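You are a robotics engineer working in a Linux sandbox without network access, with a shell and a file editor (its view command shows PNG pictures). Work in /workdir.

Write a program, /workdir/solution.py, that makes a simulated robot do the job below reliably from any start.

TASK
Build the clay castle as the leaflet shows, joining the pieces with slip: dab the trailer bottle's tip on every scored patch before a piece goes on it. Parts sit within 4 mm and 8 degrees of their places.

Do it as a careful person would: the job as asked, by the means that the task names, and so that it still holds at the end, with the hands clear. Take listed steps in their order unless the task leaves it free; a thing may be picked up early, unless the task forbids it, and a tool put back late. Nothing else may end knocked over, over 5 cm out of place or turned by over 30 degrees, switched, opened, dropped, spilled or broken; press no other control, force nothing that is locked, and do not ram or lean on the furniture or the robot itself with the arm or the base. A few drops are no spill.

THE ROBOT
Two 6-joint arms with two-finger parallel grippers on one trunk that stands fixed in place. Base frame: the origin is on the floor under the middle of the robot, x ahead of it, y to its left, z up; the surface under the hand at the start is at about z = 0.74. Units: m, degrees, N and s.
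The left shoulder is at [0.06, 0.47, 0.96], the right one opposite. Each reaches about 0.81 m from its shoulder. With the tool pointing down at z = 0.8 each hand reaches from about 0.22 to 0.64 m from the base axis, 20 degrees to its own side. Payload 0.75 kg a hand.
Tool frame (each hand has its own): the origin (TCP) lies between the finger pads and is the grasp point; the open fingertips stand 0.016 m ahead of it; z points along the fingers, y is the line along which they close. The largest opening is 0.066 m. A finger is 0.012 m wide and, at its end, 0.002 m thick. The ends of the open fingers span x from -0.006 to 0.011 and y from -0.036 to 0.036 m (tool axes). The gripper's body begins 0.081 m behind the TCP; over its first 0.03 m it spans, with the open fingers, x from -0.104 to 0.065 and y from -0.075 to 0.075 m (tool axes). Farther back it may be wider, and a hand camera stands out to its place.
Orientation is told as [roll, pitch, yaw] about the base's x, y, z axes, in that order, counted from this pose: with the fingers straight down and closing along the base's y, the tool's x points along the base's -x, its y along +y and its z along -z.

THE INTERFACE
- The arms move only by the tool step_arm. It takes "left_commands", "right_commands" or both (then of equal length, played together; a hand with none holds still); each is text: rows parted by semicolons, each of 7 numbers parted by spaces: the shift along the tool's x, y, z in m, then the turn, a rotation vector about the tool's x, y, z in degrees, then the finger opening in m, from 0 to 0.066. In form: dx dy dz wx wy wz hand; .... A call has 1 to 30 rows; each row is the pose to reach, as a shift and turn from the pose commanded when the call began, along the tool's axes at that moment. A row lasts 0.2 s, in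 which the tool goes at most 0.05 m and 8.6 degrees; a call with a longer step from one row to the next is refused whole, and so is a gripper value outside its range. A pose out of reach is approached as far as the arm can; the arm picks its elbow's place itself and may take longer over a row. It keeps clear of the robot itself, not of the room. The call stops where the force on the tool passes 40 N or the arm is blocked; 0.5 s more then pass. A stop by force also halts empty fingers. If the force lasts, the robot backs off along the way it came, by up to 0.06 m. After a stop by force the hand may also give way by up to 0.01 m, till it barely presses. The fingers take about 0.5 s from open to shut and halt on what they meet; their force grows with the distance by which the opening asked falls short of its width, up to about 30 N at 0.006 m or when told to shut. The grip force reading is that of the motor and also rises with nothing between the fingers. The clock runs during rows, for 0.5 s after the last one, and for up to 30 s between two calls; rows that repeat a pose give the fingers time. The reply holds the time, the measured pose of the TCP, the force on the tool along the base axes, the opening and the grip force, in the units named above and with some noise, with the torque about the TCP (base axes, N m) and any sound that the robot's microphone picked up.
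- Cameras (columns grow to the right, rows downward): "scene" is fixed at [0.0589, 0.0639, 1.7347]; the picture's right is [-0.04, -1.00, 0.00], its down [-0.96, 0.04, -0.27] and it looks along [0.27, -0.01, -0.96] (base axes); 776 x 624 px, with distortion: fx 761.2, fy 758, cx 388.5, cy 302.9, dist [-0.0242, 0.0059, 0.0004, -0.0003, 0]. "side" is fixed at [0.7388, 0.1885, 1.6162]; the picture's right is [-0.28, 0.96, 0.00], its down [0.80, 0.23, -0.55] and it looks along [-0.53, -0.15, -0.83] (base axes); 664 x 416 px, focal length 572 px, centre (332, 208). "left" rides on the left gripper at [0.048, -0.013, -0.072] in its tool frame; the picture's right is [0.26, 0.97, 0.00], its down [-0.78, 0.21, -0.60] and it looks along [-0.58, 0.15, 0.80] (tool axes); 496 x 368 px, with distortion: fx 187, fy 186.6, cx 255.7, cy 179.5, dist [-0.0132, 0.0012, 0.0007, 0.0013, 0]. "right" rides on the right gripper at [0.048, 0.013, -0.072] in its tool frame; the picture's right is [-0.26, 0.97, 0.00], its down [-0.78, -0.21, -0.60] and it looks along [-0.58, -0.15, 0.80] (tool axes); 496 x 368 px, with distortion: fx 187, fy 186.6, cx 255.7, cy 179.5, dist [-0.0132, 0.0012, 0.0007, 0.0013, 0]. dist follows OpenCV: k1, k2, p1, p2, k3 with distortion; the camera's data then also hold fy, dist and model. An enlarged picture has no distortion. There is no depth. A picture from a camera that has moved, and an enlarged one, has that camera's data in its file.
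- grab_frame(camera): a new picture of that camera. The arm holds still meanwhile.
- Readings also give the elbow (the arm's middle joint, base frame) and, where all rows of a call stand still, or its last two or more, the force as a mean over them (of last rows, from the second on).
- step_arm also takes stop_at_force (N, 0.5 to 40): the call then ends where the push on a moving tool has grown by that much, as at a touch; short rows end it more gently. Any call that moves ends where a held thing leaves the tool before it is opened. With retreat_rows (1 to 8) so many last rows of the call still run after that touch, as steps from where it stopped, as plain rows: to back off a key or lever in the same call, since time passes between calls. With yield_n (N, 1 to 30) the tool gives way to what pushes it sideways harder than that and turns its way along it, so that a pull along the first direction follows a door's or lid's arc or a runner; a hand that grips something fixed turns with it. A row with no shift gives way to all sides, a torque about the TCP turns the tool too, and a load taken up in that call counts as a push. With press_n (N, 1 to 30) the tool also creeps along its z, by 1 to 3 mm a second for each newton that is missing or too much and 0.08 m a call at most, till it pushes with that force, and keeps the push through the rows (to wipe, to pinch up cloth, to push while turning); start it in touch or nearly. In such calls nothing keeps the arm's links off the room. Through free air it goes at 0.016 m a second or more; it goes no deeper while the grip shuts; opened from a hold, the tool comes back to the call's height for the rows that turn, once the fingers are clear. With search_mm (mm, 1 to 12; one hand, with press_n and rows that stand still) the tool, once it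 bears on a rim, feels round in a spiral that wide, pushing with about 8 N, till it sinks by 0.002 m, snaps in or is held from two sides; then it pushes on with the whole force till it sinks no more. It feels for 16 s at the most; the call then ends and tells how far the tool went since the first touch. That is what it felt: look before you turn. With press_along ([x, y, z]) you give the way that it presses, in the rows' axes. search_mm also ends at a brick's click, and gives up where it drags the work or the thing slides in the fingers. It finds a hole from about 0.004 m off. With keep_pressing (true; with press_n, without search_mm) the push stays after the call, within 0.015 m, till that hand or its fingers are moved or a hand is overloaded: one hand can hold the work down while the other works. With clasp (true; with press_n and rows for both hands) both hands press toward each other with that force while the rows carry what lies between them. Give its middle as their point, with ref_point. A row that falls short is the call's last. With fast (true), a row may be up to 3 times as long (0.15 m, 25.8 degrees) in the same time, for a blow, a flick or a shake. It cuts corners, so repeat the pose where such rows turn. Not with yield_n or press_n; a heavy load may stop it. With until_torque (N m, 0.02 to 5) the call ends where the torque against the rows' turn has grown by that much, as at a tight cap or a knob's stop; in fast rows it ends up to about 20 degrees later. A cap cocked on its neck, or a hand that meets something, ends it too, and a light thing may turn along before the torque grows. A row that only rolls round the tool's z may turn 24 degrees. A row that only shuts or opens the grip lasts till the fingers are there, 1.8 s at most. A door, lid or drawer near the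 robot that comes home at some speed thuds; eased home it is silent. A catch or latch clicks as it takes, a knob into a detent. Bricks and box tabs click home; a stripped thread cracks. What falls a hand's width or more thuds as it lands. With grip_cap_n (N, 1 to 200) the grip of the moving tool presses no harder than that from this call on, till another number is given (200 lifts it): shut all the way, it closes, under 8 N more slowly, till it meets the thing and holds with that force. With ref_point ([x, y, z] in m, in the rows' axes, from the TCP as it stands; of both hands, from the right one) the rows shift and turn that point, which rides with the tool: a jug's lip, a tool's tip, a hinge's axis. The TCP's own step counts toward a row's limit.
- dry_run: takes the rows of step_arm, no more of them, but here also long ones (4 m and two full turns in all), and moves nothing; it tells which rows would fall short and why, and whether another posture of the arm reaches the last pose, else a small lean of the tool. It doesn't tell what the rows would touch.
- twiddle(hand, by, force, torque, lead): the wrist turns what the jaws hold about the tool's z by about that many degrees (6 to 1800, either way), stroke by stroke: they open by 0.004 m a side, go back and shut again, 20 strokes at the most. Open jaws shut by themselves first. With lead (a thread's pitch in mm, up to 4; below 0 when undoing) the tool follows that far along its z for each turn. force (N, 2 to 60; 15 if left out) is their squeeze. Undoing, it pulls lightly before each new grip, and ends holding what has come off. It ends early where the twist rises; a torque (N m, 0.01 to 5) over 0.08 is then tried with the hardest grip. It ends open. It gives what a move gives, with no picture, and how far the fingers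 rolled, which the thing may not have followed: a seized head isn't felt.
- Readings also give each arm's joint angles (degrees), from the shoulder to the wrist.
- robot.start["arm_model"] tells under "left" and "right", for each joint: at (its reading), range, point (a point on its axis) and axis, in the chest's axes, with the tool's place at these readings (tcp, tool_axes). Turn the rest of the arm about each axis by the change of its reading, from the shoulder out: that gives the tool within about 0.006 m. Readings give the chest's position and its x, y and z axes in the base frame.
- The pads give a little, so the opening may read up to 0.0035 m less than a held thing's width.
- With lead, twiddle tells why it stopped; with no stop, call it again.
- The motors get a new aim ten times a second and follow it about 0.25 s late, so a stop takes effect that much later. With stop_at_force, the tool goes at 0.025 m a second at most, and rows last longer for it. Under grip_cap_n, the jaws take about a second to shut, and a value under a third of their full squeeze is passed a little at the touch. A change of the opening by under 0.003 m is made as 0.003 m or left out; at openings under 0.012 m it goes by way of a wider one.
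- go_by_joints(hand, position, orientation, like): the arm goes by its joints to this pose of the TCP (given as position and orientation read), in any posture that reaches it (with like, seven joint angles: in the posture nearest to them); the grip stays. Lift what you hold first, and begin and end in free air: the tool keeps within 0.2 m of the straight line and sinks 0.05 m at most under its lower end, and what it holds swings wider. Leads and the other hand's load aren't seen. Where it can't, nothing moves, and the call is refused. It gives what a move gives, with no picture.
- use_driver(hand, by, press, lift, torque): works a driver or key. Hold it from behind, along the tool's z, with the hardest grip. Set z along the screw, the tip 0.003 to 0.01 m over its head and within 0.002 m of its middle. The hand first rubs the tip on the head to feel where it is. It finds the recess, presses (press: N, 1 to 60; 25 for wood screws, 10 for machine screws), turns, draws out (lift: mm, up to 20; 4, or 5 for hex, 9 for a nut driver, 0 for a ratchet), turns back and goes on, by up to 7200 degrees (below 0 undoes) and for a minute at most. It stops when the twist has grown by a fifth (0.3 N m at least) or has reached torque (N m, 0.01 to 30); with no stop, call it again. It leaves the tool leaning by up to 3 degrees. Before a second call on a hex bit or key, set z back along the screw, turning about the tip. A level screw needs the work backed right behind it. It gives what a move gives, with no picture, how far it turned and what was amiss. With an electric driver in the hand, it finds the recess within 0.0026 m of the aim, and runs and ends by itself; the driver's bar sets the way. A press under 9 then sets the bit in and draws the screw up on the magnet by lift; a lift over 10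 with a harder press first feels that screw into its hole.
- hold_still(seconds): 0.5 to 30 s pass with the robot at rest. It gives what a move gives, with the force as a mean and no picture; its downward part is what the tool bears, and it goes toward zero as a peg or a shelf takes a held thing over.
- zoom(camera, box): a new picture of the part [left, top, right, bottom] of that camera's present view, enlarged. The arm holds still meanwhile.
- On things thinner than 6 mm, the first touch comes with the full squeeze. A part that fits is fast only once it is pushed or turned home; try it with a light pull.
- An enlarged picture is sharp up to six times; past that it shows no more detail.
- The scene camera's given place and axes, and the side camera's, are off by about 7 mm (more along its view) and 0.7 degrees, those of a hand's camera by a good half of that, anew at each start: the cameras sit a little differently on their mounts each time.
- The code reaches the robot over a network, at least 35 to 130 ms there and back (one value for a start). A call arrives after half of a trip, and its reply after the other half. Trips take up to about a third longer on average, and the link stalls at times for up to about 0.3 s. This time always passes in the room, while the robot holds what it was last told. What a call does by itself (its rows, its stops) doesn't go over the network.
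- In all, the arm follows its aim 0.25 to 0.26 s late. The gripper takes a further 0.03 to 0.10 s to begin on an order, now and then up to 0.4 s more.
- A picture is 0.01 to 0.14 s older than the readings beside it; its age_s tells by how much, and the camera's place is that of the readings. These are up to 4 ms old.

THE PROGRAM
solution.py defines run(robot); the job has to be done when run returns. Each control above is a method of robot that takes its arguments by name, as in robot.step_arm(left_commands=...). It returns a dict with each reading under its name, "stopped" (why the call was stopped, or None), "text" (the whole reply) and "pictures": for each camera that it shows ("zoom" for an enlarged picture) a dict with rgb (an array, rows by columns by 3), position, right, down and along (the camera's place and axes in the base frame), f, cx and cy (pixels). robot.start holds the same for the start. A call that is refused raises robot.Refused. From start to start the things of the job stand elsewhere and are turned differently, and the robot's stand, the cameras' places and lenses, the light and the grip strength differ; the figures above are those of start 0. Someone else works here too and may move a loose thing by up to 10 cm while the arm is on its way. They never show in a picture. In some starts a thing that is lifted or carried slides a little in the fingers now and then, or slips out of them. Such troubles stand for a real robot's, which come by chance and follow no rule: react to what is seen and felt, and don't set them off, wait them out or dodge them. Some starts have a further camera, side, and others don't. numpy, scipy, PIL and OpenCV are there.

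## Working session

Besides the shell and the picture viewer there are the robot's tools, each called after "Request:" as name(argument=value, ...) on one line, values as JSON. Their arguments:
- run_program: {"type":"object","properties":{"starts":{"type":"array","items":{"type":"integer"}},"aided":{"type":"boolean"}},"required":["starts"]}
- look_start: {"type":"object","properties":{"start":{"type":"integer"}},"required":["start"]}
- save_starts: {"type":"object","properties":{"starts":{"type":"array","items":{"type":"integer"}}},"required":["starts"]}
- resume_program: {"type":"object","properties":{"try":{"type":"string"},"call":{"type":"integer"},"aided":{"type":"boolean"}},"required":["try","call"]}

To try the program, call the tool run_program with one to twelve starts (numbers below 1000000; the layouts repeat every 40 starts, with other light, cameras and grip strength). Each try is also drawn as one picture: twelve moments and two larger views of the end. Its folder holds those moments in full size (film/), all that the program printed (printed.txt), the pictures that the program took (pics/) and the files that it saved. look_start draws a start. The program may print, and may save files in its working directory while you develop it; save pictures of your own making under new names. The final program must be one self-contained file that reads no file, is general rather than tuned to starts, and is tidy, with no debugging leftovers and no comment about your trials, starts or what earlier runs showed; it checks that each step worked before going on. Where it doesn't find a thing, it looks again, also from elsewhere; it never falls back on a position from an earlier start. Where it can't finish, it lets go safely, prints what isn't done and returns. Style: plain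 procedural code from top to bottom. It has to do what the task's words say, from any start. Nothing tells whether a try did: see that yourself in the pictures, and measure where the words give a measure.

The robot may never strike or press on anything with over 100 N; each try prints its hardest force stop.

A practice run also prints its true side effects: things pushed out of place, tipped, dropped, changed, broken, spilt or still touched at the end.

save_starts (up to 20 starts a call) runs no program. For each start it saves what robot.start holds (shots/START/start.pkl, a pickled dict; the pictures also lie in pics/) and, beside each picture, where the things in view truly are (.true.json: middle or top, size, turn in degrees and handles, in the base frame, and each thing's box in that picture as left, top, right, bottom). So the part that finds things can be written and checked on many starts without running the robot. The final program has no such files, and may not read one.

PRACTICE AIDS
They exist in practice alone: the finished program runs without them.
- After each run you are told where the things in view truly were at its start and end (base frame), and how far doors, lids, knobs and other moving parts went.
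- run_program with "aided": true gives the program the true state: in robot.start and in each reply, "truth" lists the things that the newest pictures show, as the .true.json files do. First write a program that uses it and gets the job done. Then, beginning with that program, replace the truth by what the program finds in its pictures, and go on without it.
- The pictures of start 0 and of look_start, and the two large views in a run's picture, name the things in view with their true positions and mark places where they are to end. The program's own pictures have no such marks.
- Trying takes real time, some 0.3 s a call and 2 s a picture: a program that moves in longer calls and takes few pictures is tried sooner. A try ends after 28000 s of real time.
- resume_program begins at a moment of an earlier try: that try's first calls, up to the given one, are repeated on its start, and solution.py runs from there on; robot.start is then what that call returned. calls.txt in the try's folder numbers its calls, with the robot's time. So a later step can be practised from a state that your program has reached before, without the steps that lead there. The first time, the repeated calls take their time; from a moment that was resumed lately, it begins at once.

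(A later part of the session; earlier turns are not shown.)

```bash
cd /workdir; cat dev/pa_build.py
```

```text
# ---------------------------------------------------------------- picking up and setting down

def clearing_height(piece, tool):
    """How far the fingers must rise from this grasp to be well over the piece."""
    return corners_of(piece)[:, 2].max() - apply(tool, [0, 0, 16 * MM])[2] + 20 * MM


def closed_grip(piece, tool):
    """How a piece sits once the fingers have closed on it from this pose: centred, and flat against the pads."""
    seen = inverse(piece.T) @ tool
    closing, pads = seen[:3, 1], apply(seen, PADS)
    square = closing * (np.abs(closing) == np.abs(closing).max() if piece.shape.turns else np.array([1, 1, 0]))
    square /= np.linalg.norm(square)
    slide = square * (square @ (piece.shape.middle - pads))
    return inverse(twisted(seen, np.r_[slide, rot_vector(rot_between(closing, square))], pads))


def close_on(arm, piece, width):
    set_fingers(arm, 0)
    if not -5 * MM < arm.opening - width < 3 * MM:
        set_fingers(arm, max(width, arm.opening) + 14 * MM)
        piece.lost = True
        raise Trouble(f"the fingers did not close on the {piece.kind}")
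    arm.held, arm.width = piece, width
    arm.grip = arm.first_grip = closed_grip(piece, tool_at(arm))


def pick(piece, carry):
    """Look at the piece from just above, come down around it, close and lift."""
    arm, grasp = carry.arm, carry.grasp
    for thing in present():
        if thing.missed:
            raise Trouble(f"the {thing.kind} seems to have moved")
    use_arm(arm)
    arm.asked = roomy_opening(piece.T @ grasp, carry.span, without(present(), piece) + [WORLD.leaflet, PLATFORM])
    way = way_out(piece.T @ grasp)
    above = min(clearing_height(piece, piece.T @ grasp), 0.06) * way
    variant = piece.variants[:1]
    for _ in range(3):
        approach(arm, shifted(piece.T @ grasp, above))
        look(arm, [piece], corners_of(piece))
        if variant and variant[0] is not piece.variants[0]:
            raise Trouble(f"the {piece.kind} lies another way up than it seemed")
        distance, angle = miss_of(tool_at(arm), shifted(piece.T @ grasp, above))
        if distance < 4 * MM and angle < 5 * DEG:
            break
    for attempt in range(3):
        settle(arm, joints_for(arm, piece.T @ grasp), way=way)
        miss = tool_at(arm)[:3, 3] - (piece.T @ grasp)[:3, 3]
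        if miss @ way > 7 * MM or attempt == 2 and np.linalg.norm(miss) > 4 * MM:
            raise Trouble(f"the fingers did not get around the {piece.kind}")
        if np.linalg.norm(miss - (miss @ way) * way) < 1.3 * MM and abs(miss @ way) < 1.6 * MM:
            break
    close_on(arm, piece, carry.width)
    back_off(arm, (0.085 if piece is WORLD.bottle else 0.03) * way)


def touch_down(arm, tool, before=()):
    """Lower the tool to this pose and on, till what it holds bears lightly. Gives the height where it touched."""
    for depth in np.array([2.5, 4.7, 7.0, 9.5]) * MM:
        short = settle(arm, joints_for(arm, shifted(tool, -depth * UP)), before, touch=True)
        if short > 1.3 * MM:
            return short - depth
        before = ()
    raise Trouble(f"the {arm.held.kind} met nothing where it should")


def release(arm, place):
    """Stop pressing, open the fingers, and leave the piece level on its place."""
    piece = arm.held
    send(arm, [links(arm, arm.q - expected_lag(arm, arm.q, 0.3 * arm.way))[2]])
    tool = tool_at(arm)
    T = tool @ arm.grip
    piece.T = pose(rot_between(T[:3, :3] @ place[2, :3], UP) @ T[:3, :3], [*T[:2, 3], place[2, 3]])
    piece.flat, piece.sure, piece.rivals = piece is not WORLD.bottle, True, []
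    arm.held = None
    set_fingers(arm, roomy_opening(tool, arm.width, without(present(), piece) + [WORLD.leaflet]))


def rise_from(arm, piece):
    tool = tool_at(arm)
    back_off(arm, min(clearing_height(piece, tool), 0.06) * way_out(tool))


def hover_over(arm, anchor, places, rise, aside, extras=0.0):
    """Carry the held thing over the best of these places (in the anchor's frame) and look. Gives that place."""
    for attempt in range(3):
        place = places[best_place(arm, anchor.T @ places, rise, extras)]
        above = rise * UP + anchor.T[:3, :3] @ aside
        if anchor is WORLD.floor and attempt == 0:
            view_castle(arm, shifted(anchor.T @ place @ inverse(arm.grip), above - 0.02 * UP))
        approach(arm, shifted(anchor.T @ place @ inverse(arm.grip), above))
        look_at_place(arm, anchor, place)
        distance, angle = miss_of(tool_at(arm) @ arm.grip, shifted(anchor.T @ place, above))
        if distance < 3.5 * MM and angle < 5 * DEG:
            break
    return place


def held_corners(arm):
    return apply(tool_at(arm) @ arm.grip, arm.held.shape.corners)


def look_at_place(arm, anchor, place):
    points = [held_corners(arm), apply(anchor.T @ place, arm.held.shape.corners)]
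    points += [corners_of(anchor)] * (anchor is not WORLD.board)
    look(arm, [anchor] * (anchor is WORLD.stand), np.vstack(points), 0.55)
    if anchor.missed:
        raise Trouble(f"the {anchor.kind} seems to have moved")


def go_over(arm, tool, spots):
    """Go to a place above this tool pose from which the camera shows the most of these spots of the castle."""
    points, things = apply(WORLD.floor.T, spots), present() + WORLD.fixtures
    shifts = np.array(list(itertools.product(range(-60, 61, 15), range(-60, 61, 15), (25, 50, 80)))) * MM
    tools = np.array([shifted(tool, shift) for shift in shifts])

    def hindrance(i):
        arm.lens.T, hand = tools[i] @ arm.mount, with_load(arm, tools[i])
        eye, pixels = arm.lens.T[:3, 3], project(arm.lens, points)
        unseen = hidden(eye, points, hand, 6 * MM) | hidden(eye, points + 2 * MM * UP, things)
        unseen |= ((pixels < 25) | (pixels > arm.lens.size - 25)).any(1)
        return unseen.sum() if gap(hand, things) > 9 * MM else np.inf

    best, total = cheapest(np.linalg.norm(shifts, axis=1) / 0.06 + 0.2 * discomfort(arm, tools), hindrance)
    goal = joints_for(arm, tools[best]) if total < np.inf else lifted(arm, joints_for(arm, tool), 0.03)
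    drive(arm, way_to(arm, goal) + [(goal, 3), (goal, 1)])


def view_castle(arm, tool):
    """Measure the castle's pose from a place above this tool pose where the floor's rim shows well."""
    go_over(arm, tool, np.array([(x, y, 9) for x in (-95, 95) for y in (-30, 0, 30)]) * MM)
    look(arm, [WORLD.floor], np.vstack([held_corners(arm), corners_of(WORLD.floor)]), 0.55)


def put_down(arm, anchor, places, rise=0.025, extras=0.0):
    """Set the held thing down on the board or in the stand."""
    piece, place = arm.held, hover_over(arm, anchor, places, rise, np.zeros(3), extras)
    tool = anchor.T @ place @ inverse(arm.grip)
    if touch_down(arm, tool, [(joints_for(arm, shifted(tool, 0.5 * rise * UP)), 3)]) > 9 * MM:
        raise Trouble(f"the {arm.held.kind} met something on its way down")
    release(arm, anchor.T @ place)
    rise_from(arm, piece)


def put_away(arm):
    """Free the hand: the bottle goes into its stand, a piece onto the board."""
    piece = arm.held
    if piece is WORLD.bottle:
        likes = likes_of(piece.shape)
        return put_down(arm, WORLD.stand, IN_STAND @ likes, 0.082, 6 * (1 - likes[:, 0, 0]) ** 0.5)
    places, extras = free_places(piece, present(), True)
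    likes = likes_of(piece.shape)
    places = (inverse(WORLD.board.T) @ places[:, None] @ likes).reshape(-1, 4, 4)
    put_down(arm, WORLD.board, places, extras=3 * np.repeat(extras, len(likes)))


def lay_down(arm):
    """The last resort for a thing that sits badly in the fingers: lower it by feel on a free place, and let go."""
    piece = arm.held
    places, costs = free_places(body("cone", np.eye(4)), present(), False)
    tools = np.array([pose(tool_at(arm)[:3, :3], T[:3, 3] + (0.03 + 2 * piece.shape.radius) * UP) for T in places])
    tool = tools[np.argmin(3 * costs + discomfort(arm, tools))] if len(places) else tool_at(arm)
    approach(arm, tool)
    while settle(arm, joints_for(arm, tool), touch=True) < 3 * MM and tool[2, 3] > BOARD_Z + 0.02:
        tool = shifted(tool, -5 * MM * UP)
    piece.lost, arm.held = True, None
    set_fingers(arm, WIDEST)
    back_off(arm, 0.06 * UP)


def free_hand(arm):
    for _ in range(3):
        try:
            return put_away(arm)
        except Trouble:
            if arm.held is None:
                raise
            back_off(arm, 0.02 * UP)
    lay_down(arm)
    raise Trouble(f"the {arm.name} hand could only lay down what it held")


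def move_on_board(piece, carry):
    pick(piece, carry)
    put_down(carry.arm, WORLD.board, inverse(WORLD.board.T) @ carry.place @ likes_of(piece.shape))
    look(carry.arm, [piece], corners_of(piece))


def clear_away(points, works_without):
    """Move the loose piece away that keeps the hand from these points; works_without(pieces) tells which it is."""
    def distance(place):
        return np.linalg.norm((points - place)[:, :2], axis=1).min()

    loose = sorted((t for t in present() if among(t, WORLD.pieces)), key=lambda t: distance(middle_of(t)))
    for count, blocker in enumerate(loose[:6], 1):
        if works_without(loose[:count]):
            inspect(blocker)
            near = without(present(), blocker)
            places, costs = free_places(blocker, near, False)
            costs += [12 * max(1 - distance(T[:3, 3]) / 0.17, 0) for T in places]
            carry = route(blocker, places, costs, 0.04, near) if len(places) else None
            if carry:
                move_on_board(blocker, carry)
            return carry is not None
    return False


def bring_near(piece, goal, rise, ghosts=()):
    """Set a piece down anew, as often as needed, till one carry takes it to the goal. Gives that carry.

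    ghosts stand in for pieces that will be in the castle by then."""
    def route_without(pieces):
        return route(piece, [goal], [0], rise, without(present(), piece, *pieces) + list(ghosts))

    for _ in range(7):
        inspect(piece)
        carry = route_without([])
        if carry is None:
            if not clear_away(np.array([middle_of(piece), goal[:3, 3]]), route_without):
                break
        elif carry.last:
            return carry
        else:
            move_on_board(piece, carry)
    piece.lost = True
    raise Trouble(f"no grasp takes the {piece.kind} to its place")


def join(arm, step):
    """Set the held piece on its place in the castle, look, and set it anew if it stands off."""
    piece, floor = arm.held, WORLD.floor
    place = hover_over(arm, floor, step.place @ likes_of(piece.shape), step.rise, step.aside)

    def tool_for(shift):
        return shifted(floor.T @ place @ inverse(arm.grip), shift)

    beside = joints_for(arm, tool_for(20 * MM * UP + floor.T[:3, :3] @ step.aside))
    settle(arm, joints_for(arm, tool_for(6 * MM * UP)), [(beside, 1 + int(step.rise / 0.012))])
    look_at_place(arm, floor, place)
    if not stays_wet(step, -10):
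        raise Trouble(f"the slip for the {piece.kind} has dried")
    lead, step.tried = np.zeros(3), piece
    for allowed in np.array([1.5, 1.6, 1.8, 2.0, 2.4, 3.0]) * MM:
        aim = tool_for(lead)
        touch_down(arm, aim)
        lead -= 0.6 * (tool_at(arm)[:3, 3] - aim[:3, 3] + lead) * [1, 1, 0]
        if is_near(piece, tool_at(arm) @ arm.grip, floor.T @ place, allowed):
            release(arm, floor.T @ place)
            if seat_seen(arm, piece) is None or is_near(piece, piece.T, floor.T @ place, allowed + 0.3 * MM):
                rise_from(arm, piece)
                if confirm(arm, step, piece, 3.8 * MM):
                    return
                settle(arm, joints_for(arm, piece.T @ inverse(arm.grip)))
            close_on(arm, piece, arm.width)
    raise Trouble(f"the {piece.kind} does not settle on its place")


def seat_seen(arm, piece, widest=1.0):
    """Look how a piece stands on the castle; None if the picture does not tell."""
    try:
        look(arm, [piece, WORLD.floor], corners_of(piece, WORLD.floor), 0.55, widest=widest)
    except Trouble:
        return None
    return inverse(WORLD.floor.T) @ piece.T


def is_seated(step, piece, seat, allowed):
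    return any(is_near(piece, seat, place, allowed) for place in step.place @ likes_of(piece.shape))


def confirm(arm, step, piece, allowed):
    """Look at a piece that was set on the castle; if it stands in its place, it is part of the castle from now on."""
    floor = WORLD.floor
    before, seat = inverse(floor.T) @ piece.T, seat_seen(arm, piece)
    if seat is None:
        raise Trouble(f"the {piece.kind} is not seen on the castle")
    if miss_of(seat, before)[0] < 2 * MM:
        seat = twisted(seat, 0.35 * twist_between(seat, before), seat[:3, 3])
    if not is_seated(step, piece, seat, allowed):
        return False
    step.seat, step.joined, step.good = seat, WORLD.time, is_seated(step, piece, seat, 4.2 * MM)
    floor.shape = SHAPES["floor"] = solid(
        floor.shape.parts + [convex(apply(seat, part.corners) / MM) for part in piece.shape.parts], turns=1)
    WORLD.things, WORLD.pieces = without(WORLD.things, piece), without(WORLD.pieces, piece)
    return True


def review(step):
    """After a trouble, see whether the piece that was being set down stands on its patch; then its slip has set."""
    piece, goal, step.tried = step.tried, WORLD.floor.T @ step.place, None
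    if piece.lost or np.linalg.norm(piece.T[:3, 3] - goal[:3, 3]) < 0.02:
        arm, last = nearest_arm(goal[:3, 3]), (piece.T, piece.lost)
        use_arm(arm)
        for turn in (0, 50, -50):
            outward = rot_z(turn * DEG) @ np.where(step.place[:2, 3].any(), np.sign(step.place[:3, 3]), -1) * [1, 1, 0]
            piece.T, piece.lost = WORLD.floor.T @ step.place, False
            go_view(arm, middle_of(piece), 0.17, UP + 0.6 * WORLD.floor.T[:3, :3] @ outward)
            if seat_seen(arm, piece, 2.5) is not None and confirm(arm, step, piece, 8 * MM):
                return
        piece.T, piece.lost = last


def is_near(piece, T, goal, allowed):
    twist = twist_between(goal, T)
    return (np.linalg.norm(twist[:2]) < allowed and abs(twist[2]) < 4 * MM and np.linalg.norm(twist[3:5]) < 5 * DEG
            and abs(twist[5]) * (piece.shape.turns > 0) < allowed * 1.9 * DEG / MM)


# ---------------------------------------------------------------- slip

SLIP_LIFE, SETTING_TIME, CARRY_TIME = 210.0, 35.0, 30.0


def dab_spots(patch):
    x, y, z, half_x, half_y = patch
    if half_x == half_y:
        offsets = [(7 * MM * np.cos(a), 7 * MM * np.sin(a)) for a in np.array([90, 210, 330]) * DEG]
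    else:
        reach = 0.75 * max(half_x, half_y)
        offsets = np.outer(np.linspace(-reach, reach, 3 if reach < 0.02 else 5), [half_x > half_y, half_x < half_y])
    return np.array([(x + dx, y + dy, z) for dx, dy in offsets])


def tip_in_view(arm, grip):
    arm.lens.T = arm.mount
    pixel = project(arm.lens, grip[:3, 3])
    return ((pixel > 8) & (pixel < arm.lens.size - 8)).all()


def dab_turn(arm, grip, spots, things):
    """How to hold the bottle at these spots: in reach, clear of the castle, its tip in view. Gives the cost too."""
    leans = [np.eye(3)] + [rot_about(np.array([np.cos(a), np.sin(a), 0]) * tilt * DEG)
                           for tilt in (8, 16, 24, 32, 42) for a in np.arange(12) * np.pi / 6]
    turns = np.array([lean @ rot_z(yaw * DEG) for lean in leans for yaw in range(0, 360, 15)])
    bottles = np.tile(np.eye(4), (len(turns), len(spots), 1, 1))
    bottles[..., :3, :3], bottles[..., :3, 3] = turns[:, None], spots
    tools = bottles @ inverse(grip)
    cost = hand_costs(arm, tools, 0.02).max(1) + (np.arccos(turns[:, 2, 2].clip(-1, 1)) / (28 * DEG)) ** 2
    cost += 0.2 * np.nan_to_num(np.abs(joints_for(arm, tools[:, 0]) - arm.q).max(1))

    def hindrance(i):
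        near = 9 * MM
        for tool, T in zip(tools[i], bottles[i]):
            near = min(gap([body("bottle but its tip", T)], things, near),
                       gap(hand_solids(tool, 0.04), things, near + 3 * MM) - 3 * MM)
            if near < 3 * MM:
                return np.inf
        unseen = hidden(apply(tools[i, 0], arm.mount[:3, 3]), spots + 3 * MM * UP, things, 1 * MM)
        return 4 * (1 - near / (9 * MM)) + 1.5 * unseen.mean()

    best, total = cheapest(cost, hindrance)
    return turns[best], total


def bottle_carry(arm, patches, left_out=()):
    """The grasp of the bottle in its stand that serves these patches best; None if none serves the first."""
    bottle, grasps = WORLD.bottle, grasps_of("bottle")
    things = without(present(), bottle, *left_out) + [WORLD.leaflet, PLATFORM]
    slants = np.arctan2(-grasps.T[:, 2, 0], -grasps.T[:, 2, 2]) / DEG
    likings = grasps.cost + np.abs(slants - 20) / 30 + [1.5 - 1.5 * tip_in_view(arm, inverse(T)) for T in grasps.T]
    best = Record(cost=np.inf)
    for g in sorted(np.flatnonzero((slants > 15) & (slants < 55)), key=lambda g: likings[g]):
        tools = bottle.T @ likes_of(bottle.shape) @ grasps.T[g]
        like, cost = cheapest(hand_costs(arm, tools, 0.085), lambda i: crowding(tools[i], 0.04, things, 0.085))
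        cost = cost / 2 + likings[g]
        for k, spots in enumerate(patches):
            if cost < best.cost:
                trouble = dab_turn(arm, inverse(grasps.T[g]), spots, things)[1]
                cost += max(trouble - 1.5, 0) if trouble < np.inf or k == 0 else 30
        if cost < best.cost:
            best = Record(arm=arm, grasp=inverse(bottle.T) @ tools[like], width=grasps.width[g], span=grasps.width[g],
                          cost=cost)
    return best if best.cost < np.inf else None


def look_at_spots(arm, spots):
    """Look at spots of the castle and at the bottle in the hand."""
    return look(arm, [], np.vstack([apply(WORLD.floor.T, spots), held_corners(arm)]))


def is_bare(view, spot):
    """Whether the score lines still show on a spot of the castle; a drop of slip covers them."""
    grid = np.stack(np.meshgrid(*2 * [np.arange(-16, 17) * 0.4 * MM], [0.7 * MM]), -1)[:, :, 0]
    points, core = apply(WORLD.floor.T, spot + grid), np.s_[11:22, 11:22]
    pixels = project(view, points).astype(np.float32)
    if ((pixels[core] < 3) | (pixels[core] > view.size - 4)).any() or hidden(
            view.T[:3, 3], points[core].reshape(-1, 3), view.riders, 1.5 * MM).any():
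        return False
    light = np.log(cv2.remap(view.rgb, pixels, None, cv2.INTER_CUBIC).mean(2).astype(np.float32) + 10)
    lines = cv2.morphologyEx(cv2.GaussianBlur(light, (0, 0), 0.7), cv2.MORPH_BLACKHAT, np.ones((7, 7), np.uint8))
    return cv2.GaussianBlur(lines, (0, 0), 3.0)[core].min() > 0.06


def dab_patch(arm, spots):
    """Touch these spots of the castle with the bottle's tip till each shows a drop. False if the grip won't do."""
    floor = WORLD.floor
    R, cost = dab_turn(arm, arm.grip, apply(floor.T, spots), present() + [WORLD.leaflet, PLATFORM])
    if cost == np.inf:
        return False

    def tool_for(spot, height):
        return pose(R, apply(floor.T, spot) + height * UP) @ inverse(arm.grip)

    view_castle(arm, tool_for(spots[0], 0))
    for attempt in range(3):
        approach(arm, tool_for(spots[0], 8 * MM))
        if tip_in_view(arm, arm.grip):
            look_at_spots(arm, spots)
        touched, before = -attempt * MM, ()
        for spot in spots:
            touched += 0.7 * touch_down(arm, tool_for(spot, touched), before)
            if touched > 6 * MM:
                raise Trouble("the bottle met something on its way down")
            before = [(joints_for(arm, shifted(tool_at(arm), 9 * MM * UP)), 2)]
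        back_off(arm, 15 * MM * UP)
        go_over(arm, tool_for(spots[-1], 0), spots)
        view = look_at_spots(arm, spots)
        spots = np.array([spot for spot in spots if is_bare(view, spot)])
        if len(spots) <= attempt // 2:
            return True
    raise Trouble("no slip comes onto a patch")


def bring_bottle_home():
    if not bottle_is_home():
        carry = bring_near(WORLD.bottle, WORLD.stand.T @ IN_STAND, 0.082)
        pick(WORLD.bottle, carry)
        put_away(carry.arm)


def dab(patches):
    """Take the bottle, dab these patches, and put it back; with a new grasp where one does not serve for all."""
    bottle, arm = WORLD.bottle, WORLD.arms[1]
    bring_bottle_home()
    for _ in range(len(patches) + 2):
        spots = [apply(WORLD.floor.T @ patch.under.seat, patch.spots) for patch in patches]
        carry = bottle_carry(arm, spots)
        if carry is None:
            ends = np.array([spots[0][0], middle_of(bottle)])
            if not clear_away(ends, lambda pieces: bottle_carry(arm, spots[:1], pieces)):
                break
            continue
        pick(bottle, carry)
        while patches:
            wait_till(patches[0].under.joined + SETTING_TIME - 10)
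            began = WORLD.time
            if not dab_patch(arm, apply(patches[0].under.seat, patches[0].spots)):
                break
            patches.pop(0).dabbed = began + 8
        put_away(arm)
        if not patches:
            return
    raise Trouble("the bottle cannot be brought to a patch")


def wait_till(time):
    while WORLD.time < time:
        take_readings(WORLD.robot.hold_still(seconds=float(np.clip(time - WORLD.time, 0.5, 30))))


# ---------------------------------------------------------------- the job

def leaflet_steps():
    """The steps in the leaflet's order, in rounds that are dabbed together."""
    def step(kind, place, patches, rise=25, aside=(0, 0), yaw=0):
        patches = [Record(under=under, spots=dab_spots(SHAPES[under.kind].scored[i]), dabbed=-np.inf)
                   for under, i in patches]
        return Record(kind=kind, place=pose(rot_z(yaw * DEG), np.array(place) * MM), patches=patches, rise=rise * MM,
                      aside=np.r_[aside, 0] * MM, tried=None, seat=None, joined=None, good=False)

    floor = Record(kind="floor", seat=np.eye(4), joined=-np.inf)
    back = step("window wall", (0, 22.7, 10), [(floor, 0)])
    sides = [step("short wall", (37 * x, 0, 10), [(floor, i)], 68, (0, -4), 90) for x, i in ((-1, 1), (1, 2))]
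    front = step("gate wall", (0, -22.7, 10), [(floor, 3), (floor, 4)], 68, (0, -4))
    roof = step("roof", (0, 0, 65.3), [(back, 0), (front, 0)])
    turret = step("turret", (0, 0, 75.5), [(roof, 0)])
    spire = step("spire", (0, 0, 103.7), [(turret, 0)])
    towers = [step("tower", (68.3 * x, 0, 10), [(floor, i)], 75, (4 * x, 0)) for x, i in ((-1, 5), (1, 6))]
    cones = [step("cone", (68.3 * x, 0, 80.2), [(tower, 0)], 25, (2 * x, 0)) for x, tower in zip((-1, 1), towers)]
    return [[back, *sides, front], [roof], [turret], [spire, *towers], cones]


def stays_wet(step, seconds):
    return all(WORLD.time + seconds - patch.dabbed < SLIP_LIFE for patch in step.patches)


def build_round(steps):
    """Lay the round's pieces ready, dab their patches, and join as many as the slip stays wet for."""
    if steps[0].tried is not None:
        return review(steps[0])
    for piece in WORLD.pieces:
        if not piece.lost:
            inspect(piece)
    chosen, ghosts = [], []
    for step in steps:
        goal = WORLD.floor.T @ step.place
        free = [t for t in without(WORLD.pieces, *chosen) if t.kind == step.kind and not t.lost]
        if not free:
            raise Trouble(f"a {step.kind} is not found")
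        chosen.append(min(free, key=lambda t: np.linalg.norm(t.T[:3, 3] - goal[:3, 3])))
        bring_near(chosen[-1], goal, step.rise, ghosts)
        ghosts.append(body(step.kind, goal))
    if not stays_wet(steps[0], CARRY_TIME):
        dab([patch for k, step in enumerate(steps) if not stays_wet(step, (k + 3) * CARRY_TIME)
             for patch in step.patches])
    for step, piece in zip(steps, chosen):
        if not stays_wet(step, CARRY_TIME):
            return
        carry = bring_near(piece, WORLD.floor.T @ step.place, step.rise)
        pick(piece, carry)
        join(carry.arm, step)


def recover():
    """At the start and after a trouble: get the hands out of the work, see where everything is, and free the hands."""
    for arm in WORLD.arms:
        if not arm.parked:
            if arm.held is None and arm.asked == 0:
                arm.asked = 20 * MM
            back_off(arm, (0.085 if arm.held is WORLD.bottle else 0.05) * UP)
    find_things()
    for arm in WORLD.arms:
        if arm.held is not None:
            free_hand(arm)
    for thing in (WORLD.floor, WORLD.stand, WORLD.bottle):
        if thing.lost:
            raise Trouble(f"the {thing.kind} is not found")


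def begin(robot):
    WORLD.robot, WORLD.board, WORLD.leaflet = robot, None, None
    WORLD.arms = [new_arm(name, robot.start) for name in ("left", "right")]
    take_readings(robot.start)
    WORLD.things = [body(kind, np.eye(4)) for kind in ("floor", "stand", "bottle", *LONG_WALLS, "roof", "turret",
                                                       "spire", *2 * ["short wall", "tower", "cone"])]
    for thing in WORLD.things:
        thing.lost = True
    WORLD.floor, WORLD.stand, WORLD.bottle, *WORLD.pieces = WORLD.things
    WORLD.fixtures, WORLD.refuted = [TABLE, PLATFORM], []
    WORLD.rounds = leaflet_steps()


def work():
    """Do what is still to do, from wherever the job stands."""
    for arm in WORLD.arms:
        if arm.looks < 3:
            use_arm(arm)
    for steps in WORLD.rounds:
        while steps[-1].joined is None:
            build_round([step for step in steps if step.joined is None])
    bring_bottle_home()


def finish():
    """Leave the hands empty and clear of the work, let the last join set, and tell what is not done."""
    for arm, _ in itertools.product(WORLD.arms, range(3)):
        try:
            if arm.held is not None:
                free_hand(arm)
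            park(arm)
        except (Trouble, WORLD.robot.Refused) as trouble:
            print(f"{WORLD.time:.0f} s: {trouble}")
    steps = list(itertools.chain(*WORLD.rounds))
    wait_till(max(step.joined or 0 for step in steps) + SETTING_TIME)
    for step in steps:
        if not step.good:
            print(f"Not done: a {step.kind} {'sits off its place' if step.joined else 'is not on the castle'}.")
    if WORLD.bottle.lost or not bottle_is_home():
        print("Not done: the bottle is not in its stand.")


def run(robot):
    begin(robot)
    for _ in range(20):
        try:
            recover()
            work()
            break
        except (Trouble, robot.Refused) as trouble:
            print(f"{WORLD.time:.0f} s: {trouble}")
    finish()
```

```bash
cd /workdir; cat dev/p4_arm.py dev/p5_identify.py
```

```text
# ---------------------------------------------------------------- the arms

TOOL_DOWN = np.diag([-1.0, 1.0, -1.0])
UPPER_ARM = np.array([0.0596, 0, 0.3])
FOREARM, WRIST_TO_TOOL, WIDEST = 0.3, 0.1997, 0.066
LOWEST = np.array([-120, -70, 36, -150, 18, -166]) * DEG
HIGHEST = np.array([120, 66, 160, 150, 116, 166]) * DEG
PLAY = np.array([0.25, 0.72, 0.36, 0.1, 0.1, 0.22]) * DEG
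SAG = np.array([0.0, 1.15, 0.0, 0.0, 0.5, 0.0]) * DEG
ERROR_SPREAD = np.r_[np.array([1.2, 1.2, 1.2, 2.2, 2.2, 2.2]) * DEG, [1.5 * MM] * 3, [0.35 * DEG] * 3,
                     12 * MM, 12 * MM, 2 * MM, 0.15 * DEG, 0.15 * DEG, 0.8 * DEG, [0.9 * MM] * 3, [0.2 * DEG] * 3]


def shoulder_of(arm):
    return np.array([0.06, -0.47 * arm.side, 0.96])


def nearest_arm(point):
    return min(WORLD.arms, key=lambda arm: np.linalg.norm(shoulder_of(arm) - point))


def links(arm, q):
    """The elbow, the wrist and the tool's pose at these joint readings."""
    upper = rot_z(arm.side * q[0]) @ rot_y(q[1])
    lower = upper @ rot_y(q[2])
    R = lower @ rot_z(arm.side * q[3]) @ rot_y(q[4]) @ rot_z(arm.side * q[5])
    elbow = shoulder_of(arm) + upper @ UPPER_ARM
    wrist = elbow + FOREARM * lower[:, 2]
    return elbow, wrist, pose(R, wrist + WRIST_TO_TOOL * R[:, 2])


def joints_of(arm, T):
    """The joint readings for read tool poses (any leading axes); NaN where a pose is out of reach."""
    x, y, z = np.moveaxis(T[..., :3, 3] - WRIST_TO_TOOL * T[..., :3, 2] - shoulder_of(arm), -1, 0)
    waist, out, upper = np.arctan2(y, x), np.hypot(x, y), np.linalg.norm(UPPER_ARM)
    cosine = (out * out + z * z - upper ** 2 - FOREARM ** 2) / (2 * upper * FOREARM)
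    bend = np.arccos(np.where(np.abs(cosine) <= 1, cosine, np.nan))
    crank = np.arctan2(UPPER_ARM[0], UPPER_ARM[2])
    lean = np.arctan2(out, z) - np.arctan2(FOREARM * np.sin(bend), upper + FOREARM * np.cos(bend)) - crank
    pitch = (lean + bend + crank)[..., None]
    radial = np.cos(waist)[..., None] * T[..., 0, :3] + np.sin(waist)[..., None] * T[..., 1, :3]
    across = np.cos(waist)[..., None] * T[..., 1, :3] - np.sin(waist)[..., None] * T[..., 0, :3]
    under = np.cos(pitch) * radial - np.sin(pitch) * T[..., 2, :3]
    along = np.sin(pitch) * radial + np.cos(pitch) * T[..., 2, :3]
    return np.stack([arm.side * waist, lean, bend + crank, arm.side * np.arctan2(across[..., 2], under[..., 2]),
                     np.arccos(np.clip(along[..., 2], -1, 1)),
                     arm.side * np.arctan2(along[..., 1], -along[..., 0])], -1)


def small_move(twist):
    return pose(rot_about(twist[3:]), twist[:3])


def base_error(error):
    return twisted(np.eye(4), error[12:18], np.array([0.4, 0, BOARD_Z]))


def tool_at(arm, q=None, error=None):
    """Where the fingers truly are at these readings. The error holds offsets of the joints, of the tool,
    of the base against the scene picture, and a rest that is true only near the last look."""
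    q = arm.q if q is None else q
    error = arm.error if error is None else error
    return base_error(error) @ links(arm, q + error[:6])[2] @ small_move(error[6:12] + error[18:])


def joints_for(arm, T):
    """The readings at which the fingers truly have these poses."""
    error = arm.error
    return joints_of(arm, inverse(base_error(error)) @ T @ inverse(small_move(error[6:12] + error[18:]))) - error[:6]


def joint_room(q):
    """How far the nearest joint is from the end of its useful range (below 0: out of reach)."""
    return np.nan_to_num(np.minimum(q - LOWEST, HIGHEST - q).min(-1), nan=-1.0)


def read_pose(reply, arm):
    R = Rotation.from_euler("xyz", reply[arm.name + "_orientation"], degrees=True).as_matrix()
    return pose(R @ TOOL_DOWN, reply[arm.name + "_position"])


def take_readings(reply):
    WORLD.time = reply["t"]
    for arm in WORLD.arms:
        arm.q = joints_of(arm, read_pose(reply, arm))
        if np.isnan(arm.q).any():
            arm.q = np.delete(np.array(reply[arm.name + "_joint angles"], float), 2) * DEG
        arm.opening = reply[arm.name + "_opening"]


def new_arm(name, start):
    arm = Record(name=name, side=1.0 if name == "right" else -1.0, asked=WIDEST, held=None, grip=None, width=0.0,
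                 error=np.zeros(24), doubt=np.diag(ERROR_SPREAD ** 2), last_look=None, looks=0, fingers_found=False,
                 clay=None, adrift=False,
                 way=np.zeros(6), lag=np.zeros(6), last_settled=np.zeros(6), parked=False)
    tool = read_pose(start, arm)
    arm.command = pose(TOOL_DOWN if np.trace(TOOL_DOWN @ tool[:3, :3]) > 2.99 else tool[:3, :3],
                       tool[:3, 3] + 0.005 * UP)
    arm.lens = view_of(start["pictures"][name])
    arm.mount = inverse(tool) @ arm.lens.T
    return arm


def send(arm, poses, **options):
    """Command these read poses, in rows short enough for the arm."""
    rows = []
    for T in poses:
        last = rows[-1] if rows else arm.command
        twist = twist_between(last, T)
        count = int(max(np.linalg.norm(twist[:3]) / 0.048, np.linalg.norm(twist[3:]) / (8.3 * DEG))) + 1
        rows += [twisted(last, twist * k / count, last[:3, 3]) for k in range(1, count + 1)]
    for first in range(0, len(rows), 30):
        steps = [inverse(arm.command) @ T for T in rows[first:first + 30]]
        text = ";".join(" ".join(f"{n:.6f}" for n in (*S[:3, 3], *rot_vector(S[:3, :3]) / DEG, arm.asked))
                        for S in steps)
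        reply = WORLD.robot.step_arm(**{arm.name + "_commands": text}, **options)
        take_readings(reply)
        arm.command = arm.command @ steps[-1]
        arm.command[:3, :3] = Rotation.from_matrix(arm.command[:3, :3]).as_matrix()
        dropped = arm.held is not None and ("left the tool" in reply["text"] or arm.opening < 3 * MM)
        if dropped:
            arm.held.lost, arm.held = True, None
        if dropped or reply["stopped"] or "out of reach" in reply["text"]:
            if reply["stopped"]:
                arm.command = read_pose(reply, arm)
            else:
                arm.command = links(arm, arm.q - expected_lag(arm, arm.q, arm.way))[2]
            arm.way, arm.adrift = np.zeros(6), True
            raise Trouble(f"the {arm.name} hand lost its hold" if dropped else
                          f"the {arm.name} arm stopped: {reply['stopped'] or 'out of reach'}")


def expected_lag(arm, q, way):
    """How far weight and friction leave the joints from their aims after they have moved that way."""
    load = np.linalg.norm((links(arm, q)[1] - shoulder_of(arm))[:2]) / 0.47
    return arm.lag + SAG * [1, 1.6 * load - 0.6, 1, 1, 1, 1] - way * PLAY * [1, load, 1, 1, 1, 1]


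def drive(arm, legs):
    """Go through joint readings, each in at least so many rows, aiming past them by the expected lag."""
    if not min(joint_room(goal) for goal, _ in legs) > -5 * DEG:
        raise Trouble(f"the {arm.name} arm cannot reach there")
    last, poses = arm.q, []
    for goal, rows in legs:
        twist = twist_between(links(arm, last)[2], links(arm, goal)[2])
        rows = max(rows, int(max(np.linalg.norm(twist[:3]) / 0.04, np.linalg.norm(twist[3:]) / (7.5 * DEG),
                                 np.abs(goal - last).max() / (7.5 * DEG))) + 1)
        arm.way = np.where(np.abs(goal - last) > 0.05 * DEG, np.sign(goal - last), arm.way)
        poses += [links(arm, q - expected_lag(arm, q, arm.way))[2] for q in np.linspace(last, goal, rows + 1)[1:]]
        last = goal
    arm.parked = False
    send(arm, poses)


def raised(arm, q, shift):
    """Readings for the tool shifted upward and leaning slightly, so that on the way back to q the three big
    joints all turn forward: only then does their friction repeat."""
    tool = links(arm, q)[2]
    J = np.array([twist_between(tool, links(arm, q + 1e-5 * e)[2]) / 1e-5 for e in np.eye(6)]).T
    leads = -np.array([0.4, 0.95]) * DEG * np.linalg.norm(shift) / (12 * MM)
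    return q + np.linalg.lstsq(np.vstack([J[:3], np.eye(6)[[0, 2]], 0.01 * J[3:]]), np.r_[shift, leads, 0, 0, 0],
                               rcond=None)[0]


def settle(arm, goal, before=(), way=UP, touch=False):
    """Come down slowly on these readings. Gives the height by which the tool stayed above them."""
    legs = list(before)
    run = (goal - (legs[-1][0] if legs else arm.q))[:3] / DEG
    if (run < [0.15, 0.35, 0.4]).any() or run.max() > 4:
        legs.append((raised(arm, goal, 12 * MM * way), int(np.clip(np.abs(run).max() / 1.2, 3, 7))))
    drive(arm, legs + [(goal, 5)])
    short = tool_at(arm)[2, 3] - tool_at(arm, goal)[2, 3]
    if not touch and arm.adrift:
        arm.command, arm.adrift = links(arm, arm.q - expected_lag(arm, arm.q, arm.way))[2], False
    elif not touch and short < 8 * MM:
        arm.lag = arm.lag + (arm.q - goal) * (0.55 if np.abs(goal - arm.last_settled).max() < 6 * DEG else 0.9)
        arm.last_settled = goal
    return short


def set_fingers(arm, opening):
    arm.asked = float(np.clip(opening, 0, WIDEST))
    send(arm, [arm.command])


# ---------------------------------------------------------------- which piece it is, and which way up

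LONG_WALLS = ("window wall", "gate wall")


def give_variants(thing):
    """List what a thing with this outline could be. What stands is taken as the right way up till seen otherwise."""
    turns = [np.eye(3)]
    if "wall" in thing.kind or thing.kind in ("tower", "turret"):
        turns.append(rot_x(np.pi))
    if thing.kind == "turret":
        turns += [turn(angle * DEG) for turn in (rot_x, rot_y) for angle in (90, -90)]
    middle = thing.shape.middle
    kinds = LONG_WALLS[-sum(t.kind in LONG_WALLS for t in WORLD.pieces):] if thing.kind in LONG_WALLS else [thing.kind]
    thing.variants = [Record(kind=kind, turn=pose(R, middle - R @ middle)) for kind in kinds for R in turns]
    for variant in thing.variants:
        variant.odds = (tilt_of(thing.T @ variant.turn) < 10 * DEG) * (1.0 if thing.kind == "turret" else 2.5)
    choose_variant(thing)


def choose_variant(thing):
    thing.variants.sort(key=lambda v: -v.odds)
    best = thing.variants[0]
    thing.kind, thing.shape, thing.T = best.kind, SHAPES[best.kind], thing.T @ best.turn
    back = inverse(best.turn)
    for variant in thing.variants:
        variant.turn = back @ variant.turn
    thing.known = len(thing.variants) == 1 or best.odds - thing.variants[1].odds > 2


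def scoring(view, thing, patch, blockers):
    """How strongly scored a patch looks, point by point (NaN where it is not seen well), and these points."""
    x, y, z, half_x, half_y = patch
    points = apply(thing.T, np.stack(np.meshgrid(x + np.arange(-half_x, half_x, 0.5 * MM),
                                                 y + np.arange(-half_y, half_y, 0.5 * MM), [z]), -1)[:, :, 0])
    pixels = project(view, points).astype(np.float32)
    light = np.log(cv2.remap(view.rgb, pixels, None, cv2.INTER_LINEAR).mean(2).astype(np.float32) + 10)
    strength = np.abs(cv2.GaussianBlur(light, (0, 0), 0.6) - cv2.GaussianBlur(light, (0, 0), 3.5))
    sight = view.T[:3, 3] - points.mean((0, 1))
    distance = np.linalg.norm(sight)
    unseen = hidden(view.T[:3, 3], points.reshape(-1, 3), without(blockers, thing), 1.0 * MM).reshape(strength.shape)
    unseen |= ((pixels < 2) | (pixels > view.size - 3)).any(2)
    unseen |= sight @ thing.T[:3, 2] < 0.22 * distance or distance / view.f > 0.9 * MM
    return np.where(unseen, np.nan, strength), points


def weigh(view, thing, blockers):
    """Add what this picture says for each variant: scoring where it belongs, and the outlines of the openings."""
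    blockers, outlines = without(blockers, thing), []
    sight = view.T[:3, 3] - middle_of(thing)
    distance = np.linalg.norm(sight)
    for variant in thing.variants:
        trial = body(variant.kind, thing.T @ variant.turn)
        trial.known = True
        for patch in trial.shape.scored:
            strength, _ = scoring(view, trial, patch * [1, 1, 1, 0.8, 0.8], blockers)
            if np.isnan(strength).mean() < 0.4:
                variant.odds += np.clip(4.5 * np.log(np.nanmedian(strength) / 0.05 + 1e-6), -3, 3)
        if trial.shape.openings and abs(sight @ trial.T[:3, 1]) > 0.25 * distance:
            points, pixels, normals = edge_points(view, trial, 2.0, (), blockers)
            local = np.abs(apply(inverse(trial.T), points) - trial.shape.middle)
            inner = (local < trial.shape.corners.max(0) - trial.shape.middle - np.array([3, -1, 3]) * MM).all(1)
            offset, clear = nearest_edges(view, pixels[inner], normals[inner], 2.5) if inner.any() else (0, np.zeros(0))
            on_edge = (np.abs(offset) < 1.5) * np.minimum(clear / 0.6, 1)
            outlines.append((on_edge - 0.45).sum() * 2.0 * distance / view.f / (6 * MM))
    for variant, evidence in zip(thing.variants, outlines):
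        variant.odds += max(evidence - max(outlines), -4)
    choose_variant(thing)


def tell_long_walls_apart():
    """One is the gate wall and one the window wall: settle it once their looks differ enough."""
    walls = [t for t in WORLD.pieces if t.kind in LONG_WALLS and not t.lost]
    if len(walls) == 2:
        leads = [np.subtract(*(max([v.odds for v in wall.variants if v.kind == kind], default=-99)
                               for kind in LONG_WALLS)) for wall in walls]
        if abs(leads[0] - leads[1]) > 3.5:
            for wall, kind in zip(walls, LONG_WALLS[::1 if leads[0] > leads[1] else -1]):
                wall.variants = [v for v in wall.variants if v.kind == kind]
                choose_variant(wall)
```

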